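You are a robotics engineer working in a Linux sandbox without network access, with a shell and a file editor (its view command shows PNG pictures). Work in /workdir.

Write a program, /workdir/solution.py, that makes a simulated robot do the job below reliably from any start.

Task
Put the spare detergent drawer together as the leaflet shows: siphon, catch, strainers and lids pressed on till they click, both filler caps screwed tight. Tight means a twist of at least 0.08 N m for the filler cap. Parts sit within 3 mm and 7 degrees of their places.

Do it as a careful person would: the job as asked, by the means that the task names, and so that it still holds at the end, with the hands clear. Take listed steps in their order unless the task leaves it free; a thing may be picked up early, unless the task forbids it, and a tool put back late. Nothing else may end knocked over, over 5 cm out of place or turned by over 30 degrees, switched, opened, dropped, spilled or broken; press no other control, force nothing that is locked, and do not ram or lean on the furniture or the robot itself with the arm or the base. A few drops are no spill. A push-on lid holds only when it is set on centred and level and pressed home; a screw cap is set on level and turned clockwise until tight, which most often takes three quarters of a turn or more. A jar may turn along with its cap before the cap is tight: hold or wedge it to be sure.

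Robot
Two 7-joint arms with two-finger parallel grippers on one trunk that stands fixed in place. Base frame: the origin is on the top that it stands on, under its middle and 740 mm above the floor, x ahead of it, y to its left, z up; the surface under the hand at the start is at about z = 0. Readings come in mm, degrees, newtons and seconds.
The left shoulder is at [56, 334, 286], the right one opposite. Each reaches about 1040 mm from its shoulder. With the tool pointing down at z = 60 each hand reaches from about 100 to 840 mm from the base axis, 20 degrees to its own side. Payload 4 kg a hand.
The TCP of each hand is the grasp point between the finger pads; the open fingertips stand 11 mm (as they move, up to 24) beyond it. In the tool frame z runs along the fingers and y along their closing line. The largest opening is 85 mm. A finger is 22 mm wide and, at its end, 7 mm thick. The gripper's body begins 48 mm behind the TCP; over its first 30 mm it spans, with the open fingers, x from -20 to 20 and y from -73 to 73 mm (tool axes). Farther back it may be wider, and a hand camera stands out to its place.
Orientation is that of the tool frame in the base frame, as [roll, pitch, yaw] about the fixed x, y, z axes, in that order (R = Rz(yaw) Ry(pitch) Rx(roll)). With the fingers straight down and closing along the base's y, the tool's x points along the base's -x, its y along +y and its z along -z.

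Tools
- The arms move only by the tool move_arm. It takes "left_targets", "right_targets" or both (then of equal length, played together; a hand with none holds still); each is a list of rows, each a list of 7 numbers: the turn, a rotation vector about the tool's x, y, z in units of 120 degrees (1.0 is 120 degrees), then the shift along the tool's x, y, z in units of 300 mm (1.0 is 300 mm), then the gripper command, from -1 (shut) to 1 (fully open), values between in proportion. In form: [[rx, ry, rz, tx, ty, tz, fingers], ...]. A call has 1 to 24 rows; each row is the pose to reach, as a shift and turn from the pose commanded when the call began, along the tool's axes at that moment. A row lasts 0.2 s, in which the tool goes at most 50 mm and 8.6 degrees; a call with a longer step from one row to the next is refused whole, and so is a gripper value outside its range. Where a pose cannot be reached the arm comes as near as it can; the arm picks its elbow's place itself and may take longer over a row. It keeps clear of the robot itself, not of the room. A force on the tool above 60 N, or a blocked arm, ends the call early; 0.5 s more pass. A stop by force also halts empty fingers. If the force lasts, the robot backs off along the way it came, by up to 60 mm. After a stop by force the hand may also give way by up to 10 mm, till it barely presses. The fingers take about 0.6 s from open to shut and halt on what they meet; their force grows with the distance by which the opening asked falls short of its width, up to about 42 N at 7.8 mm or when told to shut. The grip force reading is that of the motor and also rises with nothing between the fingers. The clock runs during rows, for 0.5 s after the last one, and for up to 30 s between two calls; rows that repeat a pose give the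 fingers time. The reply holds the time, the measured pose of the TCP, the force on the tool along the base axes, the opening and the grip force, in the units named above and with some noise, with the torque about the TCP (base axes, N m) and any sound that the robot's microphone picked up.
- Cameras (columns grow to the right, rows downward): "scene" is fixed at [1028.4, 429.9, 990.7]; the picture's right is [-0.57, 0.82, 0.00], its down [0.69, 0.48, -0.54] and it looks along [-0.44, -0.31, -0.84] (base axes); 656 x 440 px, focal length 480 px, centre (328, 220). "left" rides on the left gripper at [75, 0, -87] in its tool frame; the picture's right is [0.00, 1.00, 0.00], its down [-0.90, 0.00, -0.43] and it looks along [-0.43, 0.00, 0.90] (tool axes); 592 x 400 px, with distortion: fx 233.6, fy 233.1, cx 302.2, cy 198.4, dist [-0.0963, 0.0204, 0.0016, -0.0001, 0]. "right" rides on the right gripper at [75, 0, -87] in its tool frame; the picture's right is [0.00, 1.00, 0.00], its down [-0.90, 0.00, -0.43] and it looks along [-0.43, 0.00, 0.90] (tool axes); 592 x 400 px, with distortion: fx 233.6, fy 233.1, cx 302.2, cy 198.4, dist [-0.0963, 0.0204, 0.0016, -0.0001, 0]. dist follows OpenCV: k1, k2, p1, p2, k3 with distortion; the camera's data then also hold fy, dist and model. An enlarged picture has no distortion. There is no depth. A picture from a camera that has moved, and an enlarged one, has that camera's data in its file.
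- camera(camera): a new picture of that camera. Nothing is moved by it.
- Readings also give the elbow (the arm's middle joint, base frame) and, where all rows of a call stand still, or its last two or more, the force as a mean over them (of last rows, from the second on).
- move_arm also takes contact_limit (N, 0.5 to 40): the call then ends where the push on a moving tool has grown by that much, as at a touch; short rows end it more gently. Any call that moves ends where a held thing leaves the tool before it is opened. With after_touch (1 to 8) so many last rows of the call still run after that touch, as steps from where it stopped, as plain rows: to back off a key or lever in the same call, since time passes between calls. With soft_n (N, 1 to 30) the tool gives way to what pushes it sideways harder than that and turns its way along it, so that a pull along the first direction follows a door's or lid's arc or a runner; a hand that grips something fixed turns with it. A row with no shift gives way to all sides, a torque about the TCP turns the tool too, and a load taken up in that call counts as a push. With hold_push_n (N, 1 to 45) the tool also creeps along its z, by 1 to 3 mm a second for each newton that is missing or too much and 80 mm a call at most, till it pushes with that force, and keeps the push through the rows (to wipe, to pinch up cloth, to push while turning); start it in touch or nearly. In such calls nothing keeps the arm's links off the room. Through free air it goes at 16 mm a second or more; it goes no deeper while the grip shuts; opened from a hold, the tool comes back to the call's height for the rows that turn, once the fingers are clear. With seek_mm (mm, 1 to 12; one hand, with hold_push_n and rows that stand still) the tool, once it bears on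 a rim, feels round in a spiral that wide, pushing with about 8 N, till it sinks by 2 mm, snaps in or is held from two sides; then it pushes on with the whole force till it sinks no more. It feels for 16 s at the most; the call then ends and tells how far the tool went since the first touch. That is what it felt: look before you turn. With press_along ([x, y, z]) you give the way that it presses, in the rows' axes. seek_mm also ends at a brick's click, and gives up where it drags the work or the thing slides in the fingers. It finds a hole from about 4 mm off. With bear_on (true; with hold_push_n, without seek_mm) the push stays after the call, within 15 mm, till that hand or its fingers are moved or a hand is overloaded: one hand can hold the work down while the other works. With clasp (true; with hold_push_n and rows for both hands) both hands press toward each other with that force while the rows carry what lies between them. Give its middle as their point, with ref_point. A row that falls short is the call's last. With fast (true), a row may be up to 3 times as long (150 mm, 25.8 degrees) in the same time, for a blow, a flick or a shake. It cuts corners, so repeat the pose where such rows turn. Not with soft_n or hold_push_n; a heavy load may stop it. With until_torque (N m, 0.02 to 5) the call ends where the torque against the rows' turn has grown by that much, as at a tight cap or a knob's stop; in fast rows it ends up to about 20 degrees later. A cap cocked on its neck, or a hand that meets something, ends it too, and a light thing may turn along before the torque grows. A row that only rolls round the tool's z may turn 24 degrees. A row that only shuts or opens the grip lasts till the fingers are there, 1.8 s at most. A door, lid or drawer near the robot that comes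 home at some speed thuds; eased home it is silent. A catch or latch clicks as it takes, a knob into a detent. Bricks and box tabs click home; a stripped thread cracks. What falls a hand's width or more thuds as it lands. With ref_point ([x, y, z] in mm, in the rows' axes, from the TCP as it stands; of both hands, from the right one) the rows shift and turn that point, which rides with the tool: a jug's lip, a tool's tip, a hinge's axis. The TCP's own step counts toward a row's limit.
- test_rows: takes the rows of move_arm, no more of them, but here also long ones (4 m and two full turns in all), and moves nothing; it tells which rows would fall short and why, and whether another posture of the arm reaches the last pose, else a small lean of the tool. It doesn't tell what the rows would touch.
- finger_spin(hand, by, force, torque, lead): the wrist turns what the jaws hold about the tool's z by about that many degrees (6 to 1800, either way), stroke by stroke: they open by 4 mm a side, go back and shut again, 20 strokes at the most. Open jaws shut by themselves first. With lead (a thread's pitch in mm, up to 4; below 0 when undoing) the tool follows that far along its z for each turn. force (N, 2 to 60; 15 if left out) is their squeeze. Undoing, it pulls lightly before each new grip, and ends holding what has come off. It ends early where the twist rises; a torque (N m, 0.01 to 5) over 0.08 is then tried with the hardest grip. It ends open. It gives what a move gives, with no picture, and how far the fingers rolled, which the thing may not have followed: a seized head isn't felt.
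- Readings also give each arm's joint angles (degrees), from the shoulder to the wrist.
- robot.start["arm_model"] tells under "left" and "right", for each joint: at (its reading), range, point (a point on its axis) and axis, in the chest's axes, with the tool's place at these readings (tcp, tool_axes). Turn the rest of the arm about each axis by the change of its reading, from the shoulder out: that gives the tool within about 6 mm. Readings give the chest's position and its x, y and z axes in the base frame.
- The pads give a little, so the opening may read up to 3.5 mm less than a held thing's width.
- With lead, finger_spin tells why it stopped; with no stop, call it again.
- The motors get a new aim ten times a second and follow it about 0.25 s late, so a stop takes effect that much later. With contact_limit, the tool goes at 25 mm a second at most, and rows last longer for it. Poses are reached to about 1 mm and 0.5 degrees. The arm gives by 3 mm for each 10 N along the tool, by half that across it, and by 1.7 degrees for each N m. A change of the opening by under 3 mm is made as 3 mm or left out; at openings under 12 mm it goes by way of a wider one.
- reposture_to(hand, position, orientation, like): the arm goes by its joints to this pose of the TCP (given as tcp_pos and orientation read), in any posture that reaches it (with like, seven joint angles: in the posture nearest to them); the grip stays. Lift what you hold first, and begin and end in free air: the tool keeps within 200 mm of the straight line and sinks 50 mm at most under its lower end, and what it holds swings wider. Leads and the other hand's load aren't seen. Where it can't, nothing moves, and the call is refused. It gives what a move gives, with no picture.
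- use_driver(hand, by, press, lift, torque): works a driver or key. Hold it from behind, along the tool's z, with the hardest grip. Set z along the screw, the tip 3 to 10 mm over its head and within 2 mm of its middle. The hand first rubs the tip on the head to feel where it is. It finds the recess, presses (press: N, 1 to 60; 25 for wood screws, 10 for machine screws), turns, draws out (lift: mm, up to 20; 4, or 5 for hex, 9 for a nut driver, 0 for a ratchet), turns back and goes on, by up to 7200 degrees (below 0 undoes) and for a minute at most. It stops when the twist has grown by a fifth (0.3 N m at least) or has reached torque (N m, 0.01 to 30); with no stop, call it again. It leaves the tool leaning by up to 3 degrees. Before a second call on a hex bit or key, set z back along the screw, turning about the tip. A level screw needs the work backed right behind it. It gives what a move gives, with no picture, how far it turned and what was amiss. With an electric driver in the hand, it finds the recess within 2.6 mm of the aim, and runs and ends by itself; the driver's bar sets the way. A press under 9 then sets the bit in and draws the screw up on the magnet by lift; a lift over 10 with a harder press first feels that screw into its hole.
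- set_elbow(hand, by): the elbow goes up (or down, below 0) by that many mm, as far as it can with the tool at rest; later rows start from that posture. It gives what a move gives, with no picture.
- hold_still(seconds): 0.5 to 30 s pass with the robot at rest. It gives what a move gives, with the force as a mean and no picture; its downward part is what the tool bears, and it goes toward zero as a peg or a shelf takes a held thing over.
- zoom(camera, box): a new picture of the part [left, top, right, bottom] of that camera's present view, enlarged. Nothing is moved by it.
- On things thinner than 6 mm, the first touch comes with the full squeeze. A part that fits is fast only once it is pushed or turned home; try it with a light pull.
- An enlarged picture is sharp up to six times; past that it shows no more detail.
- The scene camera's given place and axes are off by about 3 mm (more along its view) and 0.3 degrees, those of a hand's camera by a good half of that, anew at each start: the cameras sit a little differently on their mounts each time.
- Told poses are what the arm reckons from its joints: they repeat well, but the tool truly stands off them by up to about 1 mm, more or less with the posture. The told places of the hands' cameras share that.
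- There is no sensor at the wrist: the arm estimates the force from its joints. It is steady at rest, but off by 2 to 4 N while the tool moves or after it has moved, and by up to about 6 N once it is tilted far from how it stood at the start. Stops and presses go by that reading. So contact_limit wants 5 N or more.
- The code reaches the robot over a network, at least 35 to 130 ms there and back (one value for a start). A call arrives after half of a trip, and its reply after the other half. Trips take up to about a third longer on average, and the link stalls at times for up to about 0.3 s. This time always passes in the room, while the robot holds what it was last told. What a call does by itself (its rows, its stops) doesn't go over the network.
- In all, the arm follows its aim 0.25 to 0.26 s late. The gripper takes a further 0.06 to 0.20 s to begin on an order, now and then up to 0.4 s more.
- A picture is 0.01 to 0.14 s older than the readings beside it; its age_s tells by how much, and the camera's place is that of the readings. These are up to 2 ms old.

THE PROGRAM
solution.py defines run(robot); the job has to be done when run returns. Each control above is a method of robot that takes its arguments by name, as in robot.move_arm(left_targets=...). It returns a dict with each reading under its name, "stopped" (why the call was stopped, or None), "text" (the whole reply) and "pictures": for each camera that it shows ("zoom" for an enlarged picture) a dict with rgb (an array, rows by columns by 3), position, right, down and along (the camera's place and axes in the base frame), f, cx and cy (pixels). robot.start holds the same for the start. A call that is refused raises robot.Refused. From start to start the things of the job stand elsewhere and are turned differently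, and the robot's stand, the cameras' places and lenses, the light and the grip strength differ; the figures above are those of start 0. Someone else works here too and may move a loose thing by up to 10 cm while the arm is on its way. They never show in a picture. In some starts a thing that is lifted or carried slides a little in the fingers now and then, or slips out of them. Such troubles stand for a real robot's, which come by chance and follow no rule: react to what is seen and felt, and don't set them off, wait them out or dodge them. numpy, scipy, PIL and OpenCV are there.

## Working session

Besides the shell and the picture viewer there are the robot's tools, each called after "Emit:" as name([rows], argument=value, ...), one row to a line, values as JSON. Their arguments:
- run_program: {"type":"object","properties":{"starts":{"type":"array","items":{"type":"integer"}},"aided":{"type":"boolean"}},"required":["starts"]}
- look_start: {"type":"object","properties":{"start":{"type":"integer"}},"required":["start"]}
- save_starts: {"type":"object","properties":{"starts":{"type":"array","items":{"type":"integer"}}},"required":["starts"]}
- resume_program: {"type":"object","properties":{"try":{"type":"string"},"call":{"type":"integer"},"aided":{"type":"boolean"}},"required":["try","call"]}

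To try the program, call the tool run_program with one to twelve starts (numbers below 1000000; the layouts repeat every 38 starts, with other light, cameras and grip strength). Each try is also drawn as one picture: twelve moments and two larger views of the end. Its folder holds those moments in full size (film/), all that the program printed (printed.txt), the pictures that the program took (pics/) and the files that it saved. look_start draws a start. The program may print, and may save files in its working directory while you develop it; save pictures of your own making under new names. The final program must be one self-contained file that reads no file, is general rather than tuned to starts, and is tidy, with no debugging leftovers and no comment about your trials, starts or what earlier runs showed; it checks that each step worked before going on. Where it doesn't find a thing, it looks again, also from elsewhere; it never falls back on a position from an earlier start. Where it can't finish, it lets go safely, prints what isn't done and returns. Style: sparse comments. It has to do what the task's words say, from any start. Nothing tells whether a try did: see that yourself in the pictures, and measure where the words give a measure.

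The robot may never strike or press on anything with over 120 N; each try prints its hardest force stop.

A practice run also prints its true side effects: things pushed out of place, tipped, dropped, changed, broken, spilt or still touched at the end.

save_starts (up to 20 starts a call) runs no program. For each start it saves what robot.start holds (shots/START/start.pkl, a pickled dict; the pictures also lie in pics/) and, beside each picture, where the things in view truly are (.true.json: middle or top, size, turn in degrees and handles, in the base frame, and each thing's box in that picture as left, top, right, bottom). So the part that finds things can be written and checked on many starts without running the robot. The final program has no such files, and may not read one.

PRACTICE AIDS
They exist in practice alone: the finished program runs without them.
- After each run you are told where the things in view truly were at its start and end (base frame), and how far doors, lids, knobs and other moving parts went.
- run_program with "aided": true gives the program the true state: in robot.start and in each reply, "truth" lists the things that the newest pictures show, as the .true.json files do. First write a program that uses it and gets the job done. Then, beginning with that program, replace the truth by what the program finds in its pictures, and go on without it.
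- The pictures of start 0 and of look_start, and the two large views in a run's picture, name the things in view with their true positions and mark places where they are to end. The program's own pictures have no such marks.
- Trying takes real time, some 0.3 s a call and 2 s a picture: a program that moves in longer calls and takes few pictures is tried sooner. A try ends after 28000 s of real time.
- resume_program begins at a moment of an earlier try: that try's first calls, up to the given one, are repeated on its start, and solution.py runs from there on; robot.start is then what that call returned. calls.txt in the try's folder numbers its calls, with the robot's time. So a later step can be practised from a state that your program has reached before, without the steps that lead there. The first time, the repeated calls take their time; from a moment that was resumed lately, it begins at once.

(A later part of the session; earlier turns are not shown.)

```bash
cd /workdir; d=$(ls -d runs/* | tail -1); head -12 $d/printed.txt
```

```text
rp [ True] maxdq 130 t 6.5 w 3.3 [ 2.5 -0.1  2.5  0.1  0.  -0.2  0. ] [ 0.1 -0.1 -0.7] []
rp [ True] maxdq 19 t 1.8 w 1.2 [ 1.3  0.1  1.9 -0.2 -0.7  0.3  0.9] [ 0.   0.6 -0.1] 
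 mv t 1.2 w 0.7 [ -8.8   0.7 -11.9  -0.3   9.2   0.2  -9.8] [-0.1 -0.5 -0.4]
 mv t 0.8 w 0.5 [-0.1 -0.3 -0.   0.3 -0.1 -0.4  0.1] [-0.3  0.   0.8]
 mv t 1.3 w 0.8 [-4.5  0.6 -5.4 -0.2  1.7 -0.  -1.8] [ 0.7  0.5 -0.4]
rp [ True] maxdq 313 t 16.5 w 8.4 [ 0.1  0.4  0.4 -0.1 -0.2  0.5  0.2] [-0.2  0.   0.6] 
 mv t 1.3 w 1.0 [ 0.3  0.7  0.9 -0.1 -0.6  0.8  0.5] [ 0.1  0.4 -0.4]
 mv t 0.9 w 0.5 [ 0.2  0.1  0.  -0.1  0.   0.2 -0.2] [ 0.2 -0.9 -0.1]
 mv t 1.2 w 0.7 [ 0.5  0.7  1.3  0.4 -1.   0.3  1.3] [-1.   0.4 -0.6]
rp [ True] maxdq 277 t 14.7 w 8.0 [ 0.3 -0.2  0.6 -0.1 -0.4 -0.1  0.3] [-0.4 -0.5 -0.8] 
 mv t 1.2 w 1.0 [-0.5  0.4 -0.8 -0.   0.6  0.4 -0.2] [0.1 0.5 0.5]
 mv t 0.8 w 0.5 [-0.  -0.1  0.   0.1  0.1 -0.2 -0.3] [ 0.  -0.3  0.1]
```

```bash
cd /workdir; cat > dev/e1.py <<'E'
def run(robot):
    b=B(robot); st=robot.start
    np.set_printoptions(precision=1,suppress=True,linewidth=150)
    chest=pose(np.array(st['chest axes']).T,st['chest position'])
    A={h:Arm(st['arm_model'][h],chest) for h in('left','right')}
    G=lambda w:w/42.5-1
    def rp(h,T):
        ps=np.arange(-60,61,10.); q0=np.array(b.last[h+'_joint angles'])
        q,ok=A[h].follow(A[h].postures(np.tile(T,(len(ps),1,1)),ps),T)
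        c=abs(q-q0).max(1)*.3+abs(ps)*.5+1e4*~ok+10*np.maximum(0,20-A[h].room(q)); q=q[c.argmin()]
        try: r=b.call('reposture_to',hand=h,position=T[:3,3].tolist(),orientation=Rotation.from_matrix(T[:3,:3]).as_euler('xyz',degrees=True).tolist(),like=q.tolist())
        except robot.Refused as e: print('REF',e,q); return
    def mv(h,T,w=None,**k): return b.go(h,T[:3,:3],T[:3,3],None if w is None else G(w),**k)
    def fr(z,x): z=unit(np.array(z,float)); x=unit(np.array(x,float)); return np.c_[x,np.cross(z,x),z]
    rp('left',pose(Rz(20)@DOWN,[350,400,300]))
    # lid by the right hand
    R=Rz(2)@DOWN
    rp('right',pose(R,[252,229,160])); mv('right',pose(R,[252,229,36]),50); r=mv('right',pose(R,[252,229,36]),0); print('neck',r['right_opening']); mv('right',pose(R,[252,229,200]))
    P=np.array([400,-100,260]); rp('right',pose(Rx(25)@DOWN,P))
    Rc,p=b.camlook('left',P,260,-90,25,-8); rp('left',pose(Rc,p))
    for Rr in (Rx(25)@DOWN,Rx(65)@DOWN,Rx(25)@Rz(60)@DOWN):
        mv('right',pose(Rr,P)); b.zoomat('left',P+Rr[:,2]*25,150); b.zoomat('left',P+Rr[:,2]*25+Rr[:,0]*70,70)
    rp('left',pose(Rz(20)@DOWN,[350,400,300]))
    rp('right',pose(R,[252,229,160])); mv('right',pose(R,[252,229,36.5])); mv('right',pose(R,[252,229,36.5]),50); mv('right',pose(R,[252,229,200]))
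    # strainer: closed end toward 127 deg
    a=np.array([np.cos(np.radians(127)),np.sin(np.radians(127)),0]); c=np.array([495,-122,9.]); o=c-24*a
    T=pose(fr(-Z,a*-1),o+9*a+[0,0,16.5])
    rp('right',shifted(T,[0,0,170])); mv('right',shifted(T,[0,0,60]),36); mv('right',T); r=mv('right',T,0); print('str',r['right_opening']); mv('right',shifted(T,[0,0,190]))
    S=inverse(T)@pose(fr(a,Z),o)
    TA=pose(fr([0,1,-1],[0,-1,-1]),[330,-15,270]); rp('right',TA); TS=TA@S
    for xd in (TS[:3,0],TS[:3,1]):
        TB=pose(fr(-TS[:3,2],xd if xd[0]<.5 else -xd),apply(TS,[0,0,48-20+24]))
        rp('left',shifted(TB,TS[:3,2]*80)); mv('left',shifted(TB,TS[:3,2]*60),36); b.zoomat('left',apply(TS,[0,0,24]),90)
        for dd in (20,8,0):
            r=mv('left',shifted(TB,TS[:3,2]*dd)); print(dd,b.pose('left')[1]-TB[:3,3],r['left_force'],r['stopped'],[k for k in r if 'hand' in k])
        r=mv('left',TB,0); print('closed',r['left_opening'],r['left_force'],r['right_force']); b.zoomat('left',apply(TS,[0,0,24]),90)
        if xd[2]==TS[2,0]: mv('left',TB,36); mv('left',shifted(TB,TS[:3,2]*80))
    r=mv('right',TA,36); r=mv('right',shifted(TA,-TA[:3,2]*80)); print(r['left_opening'],r['stopped']);b.zoomat('left',apply(TS,[0,0,24]),70)
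    T=pose(Rz(30)@DOWN,[330,100,200]); rp('left',T); c=T[:3,3].copy(); print('rp',b.pose('left')[1]-c)
    for d in ([0,0,0],[1,0,0],[0,0,0],[.5,0,0],[.5,0,0],[-1,0,0],[0,1,0],[0,-1,0],[0,0,-5],[0,0,-5],[0,0,10],[.3,0,0],[.3,0,0],[.3,0,0]):
        e=T[:3,:3].T@d/300; b.call('move_arm',left_targets=[[0,0,0,*map(float,e),-1]]*2); c+=d; print(d,b.pose('left')[1]-c,end=';')
E
cat dev/base0.py src/a_geometry.py src/d_arm.py dev/e1.py > solution.py
```

```text
(no output)
```

Emit:
run_program(starts=[22])

```text
start 22: the program ran to its end; ended at 128 s after 63 calls; force stops 0; side effects: dose strainer1 is still touched; picture: runs/009_start22/film.png
truly, at the start (base frame, mm): detergent drawer tray middle [325.0, 0.0, 23.0], turned -90.0 degrees; powder flap middle [567.0, 311.0, 32.0], turned -133.0 degrees; drawer front middle [430.0, -283.0, 37.0], turned 69.0 degrees; detergent tank middle [340.0, 144.0, 30.0], turned -93.0 degrees; softener tank middle [370.0, -137.0, 30.0], turned 100.0 degrees; siphon cap middle [240.0, -363.0, 11.0], turned 154.0 degrees; release catch middle [266.0, 350.0, 9.0], turned 96.0 degrees; strainer middle [481.0, 51.0, 9.0], turned 169.0 degrees; detergent tank lid middle [252.0, 229.0, 11.0], turned 92.0 degrees; filler cap middle [407.0, 264.0, 8.0], turned 31.0 degrees; strainer middle [495.0, -122.0, 9.0], turned -53.0 degrees; softener tank lid middle [202.0, -255.0, 11.0], turned -75.0 degrees; filler cap middle [226.0, -451.0, 8.0], turned -166.0 degrees; catch block middle [428.0, 330.0, 9.0], turned -90.0 degrees; leaflet middle [636.0, -38.0, 133.0], turned -91.0 degrees; dish brush middle [648.0, 530.0, 20.0], turned -82.0 degrees
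truly, at the end (base frame, mm): detergent drawer tray middle [325.0, 0.0, 23.0], turned -90.0 degrees; powder flap middle [567.0, 311.0, 32.0], turned -133.0 degrees; drawer front middle [430.0, -283.0, 37.0], turned 69.0 degrees; detergent tank middle [340.0, 144.0, 30.0], turned -93.0 degrees; softener tank middle [370.0, -137.0, 30.0], turned 100.0 degrees; siphon cap middle [240.0, -363.0, 11.0], turned 154.0 degrees; release catch middle [266.0, 350.0, 9.0], turned 96.0 degrees; strainer middle [481.0, 51.0, 9.0], turned 169.0 degrees; detergent tank lid middle [252.0, 230.0, 11.0], turned 93.0 degrees; filler cap middle [407.0, 264.0, 8.0], turned 31.0 degrees; strainer middle [332.0, 100.0, 172.0], turned -60.0 degrees; softener tank lid middle [202.0, -255.0, 11.0], turned -75.0 degrees; filler cap middle [226.0, -451.0, 8.0], turned -166.0 degrees; catch block middle [428.0, 330.0, 9.0], turned -90.0 degrees; leaflet middle [636.0, -38.0, 133.0], turned -91.0 degrees
neck 23.9
str 18.1
20 [ 0.1 14.5 14.4] [0.2, 0.4, -0.7] None []
8 [-0.3  5.4  5.7] [-0.3, -0.3, 1.0] None []
0 [ 0.2  0.6 -0.1] [-0.7, 0.6, -0.3] None []
closed 18.1 [-0.4, 2.2, -0.1] [1.7, -1.1, 2.6]
20 [ 0.6 14.4 15. ] [-0.4, 0.6, -0.1] None []
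8 [-0.1  5.6  5. ] [-0.5, 0.0, 0.2] None []
0 [ 0.2 -0.7  0.2] [0.1, 1.6, -0.6] None []
closed 18.1 [-0.1, 1.5, -0.9] [1.0, -0.5, 2.1]
18.1 None
rp [-0.2 -0.4 -0.2]
[0, 0, 0] [-0.2 -0.4 -0.2];[1, 0, 0] [-0.4  0.4 -0.3];[0, 0, 0] [-0.4  0.4 -0.3];[0.5, 0, 0] [-0.1 -0.4 -0.7];[0.5, 0, 0] [-0.1  0.3 -0.5];[-1, 0, 0] [ 0.2 -0.5 -0.5];[0, 1, 0] [-0.4  0.5 -0.3];[0, -1, 0] [-0.3  0.1 -0.2];[0, 0, -5] [ 0.1 -0.2 -0.3];[0, 0, -5] [ 0.2 -0.3 -0.1];[0, 0, 10] [-0.2  0.1  0.2];[0.3, 0, 0] [-0.6  0.2  0. ];[0.3, 0, 0] [-0.3  0.1 -0.1];[0.3, 0, 0] [-0.5  0.1  0.3];
```

```bash
cd /workdir; d=$(ls -d runs/* | tail -1); python3 mont.py v/a.png 4 .83 $(ls $d/pics/*zoom.png)
```

```text
(no output)
```

View /workdir/v/a.png

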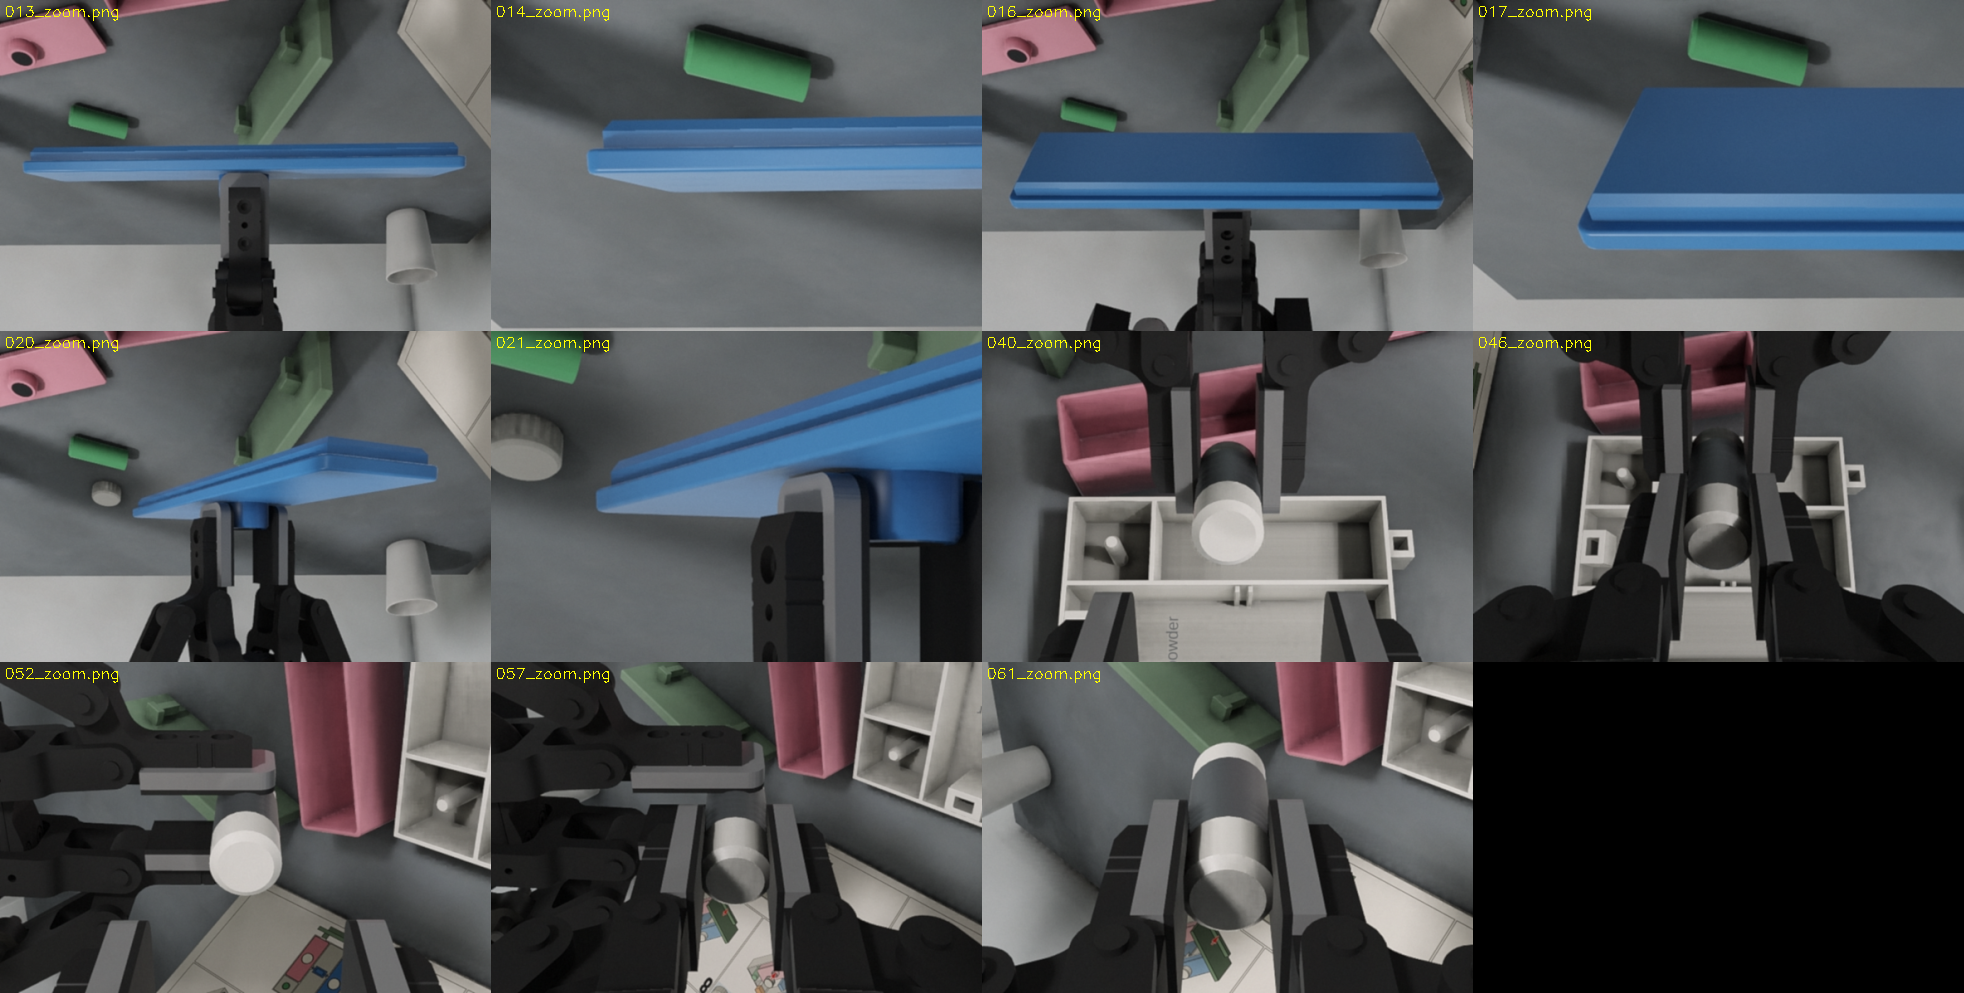

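```bash
cd /workdir
cat > t3.py <<'E'
from meas import *
import inspect
def D(f): return {k:v.default for k,v in inspect.signature(f).parameters.items()}
ims=[]
def go(f,free,T0,G,prior=None,show=None,reach=2.5,sc=1):
    par,Ts,sh=measure(f,D(f),free,T0 if isinstance(T0,list) else [T0]*len(G),G,prior=prior,reach=reach,its=8)
    print('   ',[ (T[:3,3].round(1).tolist()) for T in Ts][:3], Rotation.from_matrix(Ts[0][:3,:3]).as_euler('xyz',degrees=True))
    for i in (show or range(len(G))): ims.append(draw(G[i][-1],[(sh,Ts[i])],sc))
def tool(run,h):
    d=glob.glob(f'runs/{run:03d}_*')[0]; LOG=pickle.load(open(d+'/log.pkl','rb'))
    zs=[l for l in LOG if l[0]=='zoom']; fs=sorted(glob.glob(d+'/pics/*zoom.png'))
    return {int(f[-12:-9]):pose(Rotation.from_euler('xyz',l[3][h+'_orientation'],degrees=True).as_matrix(),l[3][h+'_tcp_pos']) for f,l in zip(fs,zs)}
DOWN=np.diag([-1.,1,-1])
P=spread((2,2,1.5),(0.5,0.5,1))
def catch(hh=16,r=2.5,pw=12,pt=8,c=1.3,cz=2,l=16):
    return Shape([block(26,18,(0,hh),r),Solid(np.vstack([oblong(pw,pt,1),oblong(pw,pt,cz-l),oblong(pw-2*c,pt,-l)]))],step=1.5)
go(catch,'hh r pw pt c cz l'.split(),pose(turn(Z,96)@turn(X,90),(266,350,9)),[V(5,[n]) for n in(11,13,15)]+[V(7,[36])],P,[1,3])
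def front(t=12,bw=16,bd=12,b0=40,b1=48,pw=8,pd=8,py=8,p0=20,hw=120,hd=16,h0=8,h1=20,r=1.5,x=55,c=1,cz=1.5):
    S=[block(180,(-t,0),(0,74),r),block(hw,(-t-hd,-t+3),(h0,h1),r)]
    for s in(1,-1): S+=[block((s*x-bw/2,s*x+bw/2),(-2,bd),(b0,b1),.8),Solid(np.vstack([oblong(pw,pd,b0+2,(s*x,py)),oblong(pw,pd,p0+cz,(s*x,py)),oblong(pw-2*c,pd,p0,(s*x,py))]))]
    return Shape(S)
TF=pose(turn(Z,69),(425,-281,0)); H=inverse(pose(turn(Z,69)@DOWN,[431,-283,75]))@TF; TT=tool(7,'right')
ns=(69,71,73,76,78)
go(front,'t bw bd b0 b1 pw pd py p0 hw hd h0 h1 r x c'.split(),[TF]*3+[TT[n]@H for n in ns],[V(5,[n]) for n in(39,41,44)]+[V(7,[n]) for n in ns],spread(2,1),show=[2,4,5,6],reach=4)
def rr(x,y,r,z):
    a=np.radians([0,30,60,90]); q=np.c_[x/2-r+r*np.cos(a),y/2-r+r*np.sin(a),np.full(4,z)]
    return np.vstack([q*s for s in((1,1,1),(-1,1,1),(1,-1,1),(-1,-1,1))])
def lid(L=192,p=5,t=4,pw=43,g=3.5,c=1.3,cz=2,nd=24,nh=22.5,dd=18,r=1):
    return Shape([block(50,L,(p,p+t),r),Solid(np.vstack([oblong(pw,L-2*g,p+1),oblong(pw,L-2*g,cz),oblong(pw-2*c,L-2*g,0)])),lathe([(nd,p+1),(nd,nh-1),(nd-2,nh)])],[(circle(dd,nh),Z)])
TL=pose(turn(Z,92),(252,229,0)); H=inverse(pose(turn(Z,2)@DOWN,[252,229,36]))@TL; TT=tool(9,'right')
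go(lid,'p t pw g c cz nd nh dd r'.split(),[TL]*2+[TT[n]@H for n in(13,16,20)],[V(5,[22]),V(5,[24])]+[V(9,[n,n+1]) for n in(13,16,20)],spread(2,1),show=[1,2,3,4])
def tank(L=192,t=3,r=1.2,pd=8,ph=18,c=1,W=50):
    S=[block(W-2,L-2,(0,3)),lathe([(pd,2),(pd,ph-c),(pd-2*c,ph)])]
    for s in(1,-1): S+=[block((s*W/2,s*(W/2-t)),L-2,(0,60),r),block(W-2,(s*L/2,s*(L/2-t)),(0,60),r)]
    return Shape(S)
go(lambda t=3,r=1.2,pd=8,ph=18,c=1:tank(140,t,r,pd,ph,c),'t r pd ph c'.split(),pose(turn(Z,100),(370,-137,0)),[V(5,[46]),V(5,[48,49]),V(4,[4])],P,show=[1,2])
mont(ims,4,'v/a.png',.82)
E
python3 t3.py
```

```text
hh=16.25(0.15) r=3.09(0.30) pw=12.17(0.09) pt=7.68(0.27) c=1.22(0.13) cz=1.90(0.29) l=15.76(0.13) [0.97 0.87 0.85 0.87]
    [[264.8, 348.9, 9.2], [264.9, 348.5, 7.9], [265.0, 348.8, 8.3]] [88.88 -0.   96.39]
t=12.29(0.07) bw=15.89(0.09) bd=13.76(0.08) b0=38.98(0.08) b1=45.96(0.07) pw=8.12(0.07) pd=8.00(0.08) py=9.31(0.06) p0=18.33(0.10) hw=116.14(0.62) hd=14.90(0.13) h0=6.18(0.31) h1=19.87(0.36) r=2.26(0.19) x=55.04(0.05) c=1.17(0.15) [0.76 0.89 0.86 0.73 0.77 0.64 0.72 0.75]
    [[422.7, -281.9, -1.3], [424.6, -282.5, -0.6], [423.8, -282.4, -0.9]] [ 0.11  0.17 68.4 ]
p=4.82(0.04) t=4.73(0.03) pw=41.26(0.23) g=3.72(0.13) c=2.05(0.09) cz=1.73(0.05) nd=23.59(0.12) nh=21.94(0.09) dd=17.74(0.15) r=1.12(0.09) [0.8  0.68 0.69 0.66 0.48]
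    [[250.6, 228.4, 0.8], [250.2, 228.6, 1.2], [398.2, -84.3, 229.8]] [ 0.35 -0.26 92.53]
t=3.22(0.27) r=1.94(0.46) pd=8.08(0.12) ph=15.78(0.85) c=1.07(0.09) [0.95 0.84 0.86]
    [[369.2, -137.9, -0.2], [369.7, -137.7, -0.1], [368.8, -138.1, -0.4]] [  0.13   0.08 100.15]
```

View /workdir/v/a.png

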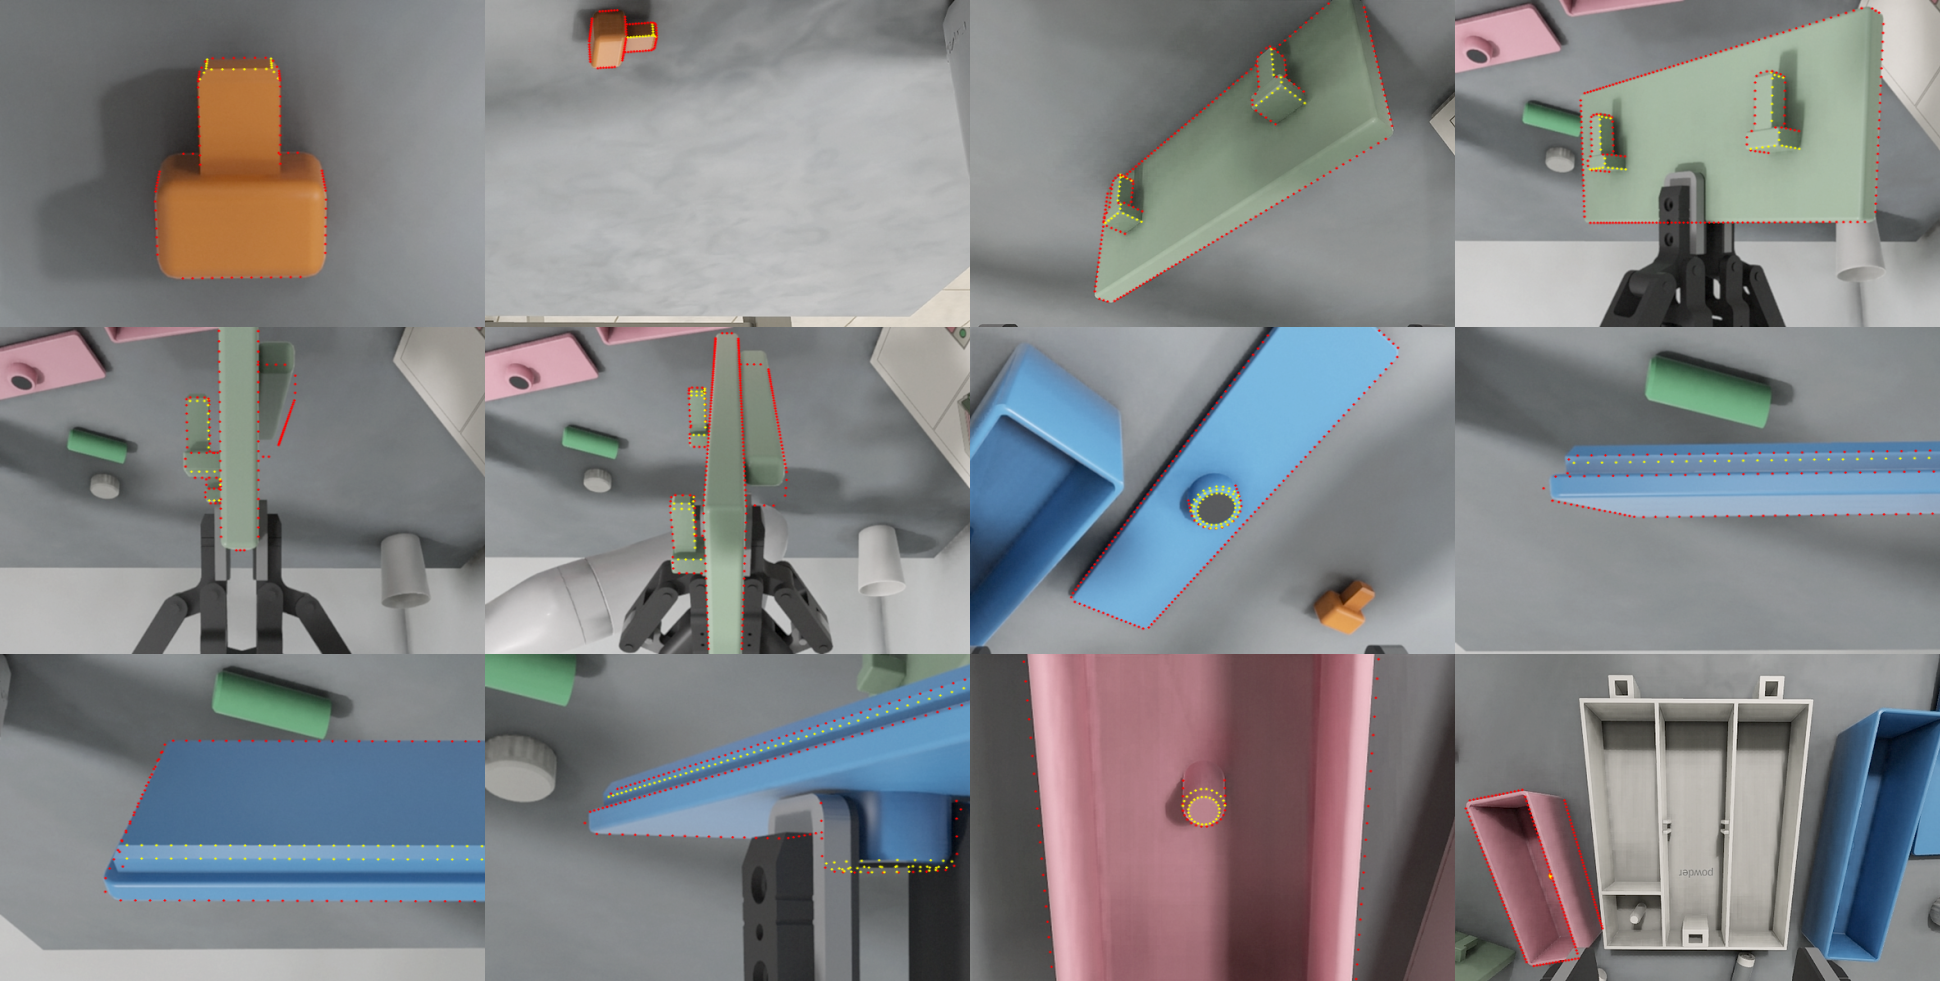

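```bash
cd /workdir; cat > t5.py <<'E'
from meas import *
from ortho import tri,back
from lay import things
S=lambda i:load(f'shots/{i}/pics/000_scene.png')
print(tri([(S(3),418,242),(S(7),394,280),(S(1),226,272)]),tri([(S(3),487,81),(S(7),482,147)]),tri([(S(3),497,30),(S(7),499,75)]),tri([(S(3),483,38),(S(7),477,78)]))
ims=[]
for i in (0,3,7,5,17,32,36,13):
    v=View(S(i)); s=.3
    x,y=np.meshgrid(np.arange(1300,-400,-1/s),np.arange(1100,-1100,-1/s),indexing='ij')
    uv=v.project(np.stack([x,y,0*x],-1))[0].astype(np.float32)
    im=cv2.remap(v.rgb.astype(np.uint8)[:,:,::-1].copy(),uv[...,0],uv[...,1],1)
    for k in range(-1000,1300,200):
        cv2.line(im,(int((1100-k)*s),0),(int((1100-k)*s),999),(0,255,255) if k==0 else (200,160,0),1); cv2.line(im,(0,int((1300-k)*s)),(999,int((1300-k)*s)),(0,255,255) if k==0 else (200,160,0),1)
    ims.append(im)
mont(ims[:6],3,'v/a.png',1,[0,3,7,5,17,32])
for i in range(38):
    T={t['name']:t for t in things(i)}; L=T['leaflet']; R=turn(Z,L['yaw']+90)
    f=lambda n:(R.T@(np.array(T[n]['centre'])-L['centre']))[:2].round().astype(int).tolist() if n in T else None
    if i%3==0 or 'plastic cup' in T: print(i,L['centre'][:2],L['yaw'],'tray',f('detergent drawer tray'),'cup',f('plastic cup'),'brush',f('dish brush'),'block',f('catch block'))
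E
python3 t5.py
```

```text
[-14.     4.29  91.49] [-171.09   18.59  731.73] [-154.17  -19.2   860.06] [-118.22  -16.46  832.91]
0 [477.0, -305.0] 179.0 tray [-268, 135] cup None brush None block None
3 [650.0, 45.0] -90.0 tray [-351, 26] cup None brush [-2, 535] block [-222, 335]
4 [630.0, -412.0] -94.0 tray [-379, 69] cup [53, -506] brush [-27, 642] block [-232, 427]
6 [614.0, -83.0] -89.0 tray [-324, -39] cup None brush [-8, 463] block [-231, 267]
9 [647.0, -87.0] -86.0 tray [-337, 14] cup None brush None block [-196, 332]
12 [623.0, 126.0] -76.0 tray [-287, 57] cup None brush [146, 483] block [-116, 342]
15 [623.0, 292.0] -89.0 tray [-339, 20] cup None brush [34, 537] block [-189, 341]
18 [627.0, -192.0] -90.0 tray [-241, 26] cup None brush [21, 522] block [-199, 322]
21 [629.0, -42.0] -83.0 tray [-350, 66] cup None brush [89, 565] block [-154, 394]
24 [674.0, 27.0] -90.0 tray [-366, -17] cup None brush [-26, 503] block [-246, 303]
27 [628.0, 99.0] -87.0 tray [-303, 17] cup None brush [48, 529] block [-182, 341]
30 [651.0, -88.0] -93.0 tray [-330, 71] cup None brush [-35, 617] block [-245, 406]
33 [646.0, -120.0] -87.0 tray [-366, -58] cup None brush [26, 449] block [-205, 261]
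36 [588.0, 20.0] -138.0 tray [-308, 43] cup None brush None block [-242, 338]
```

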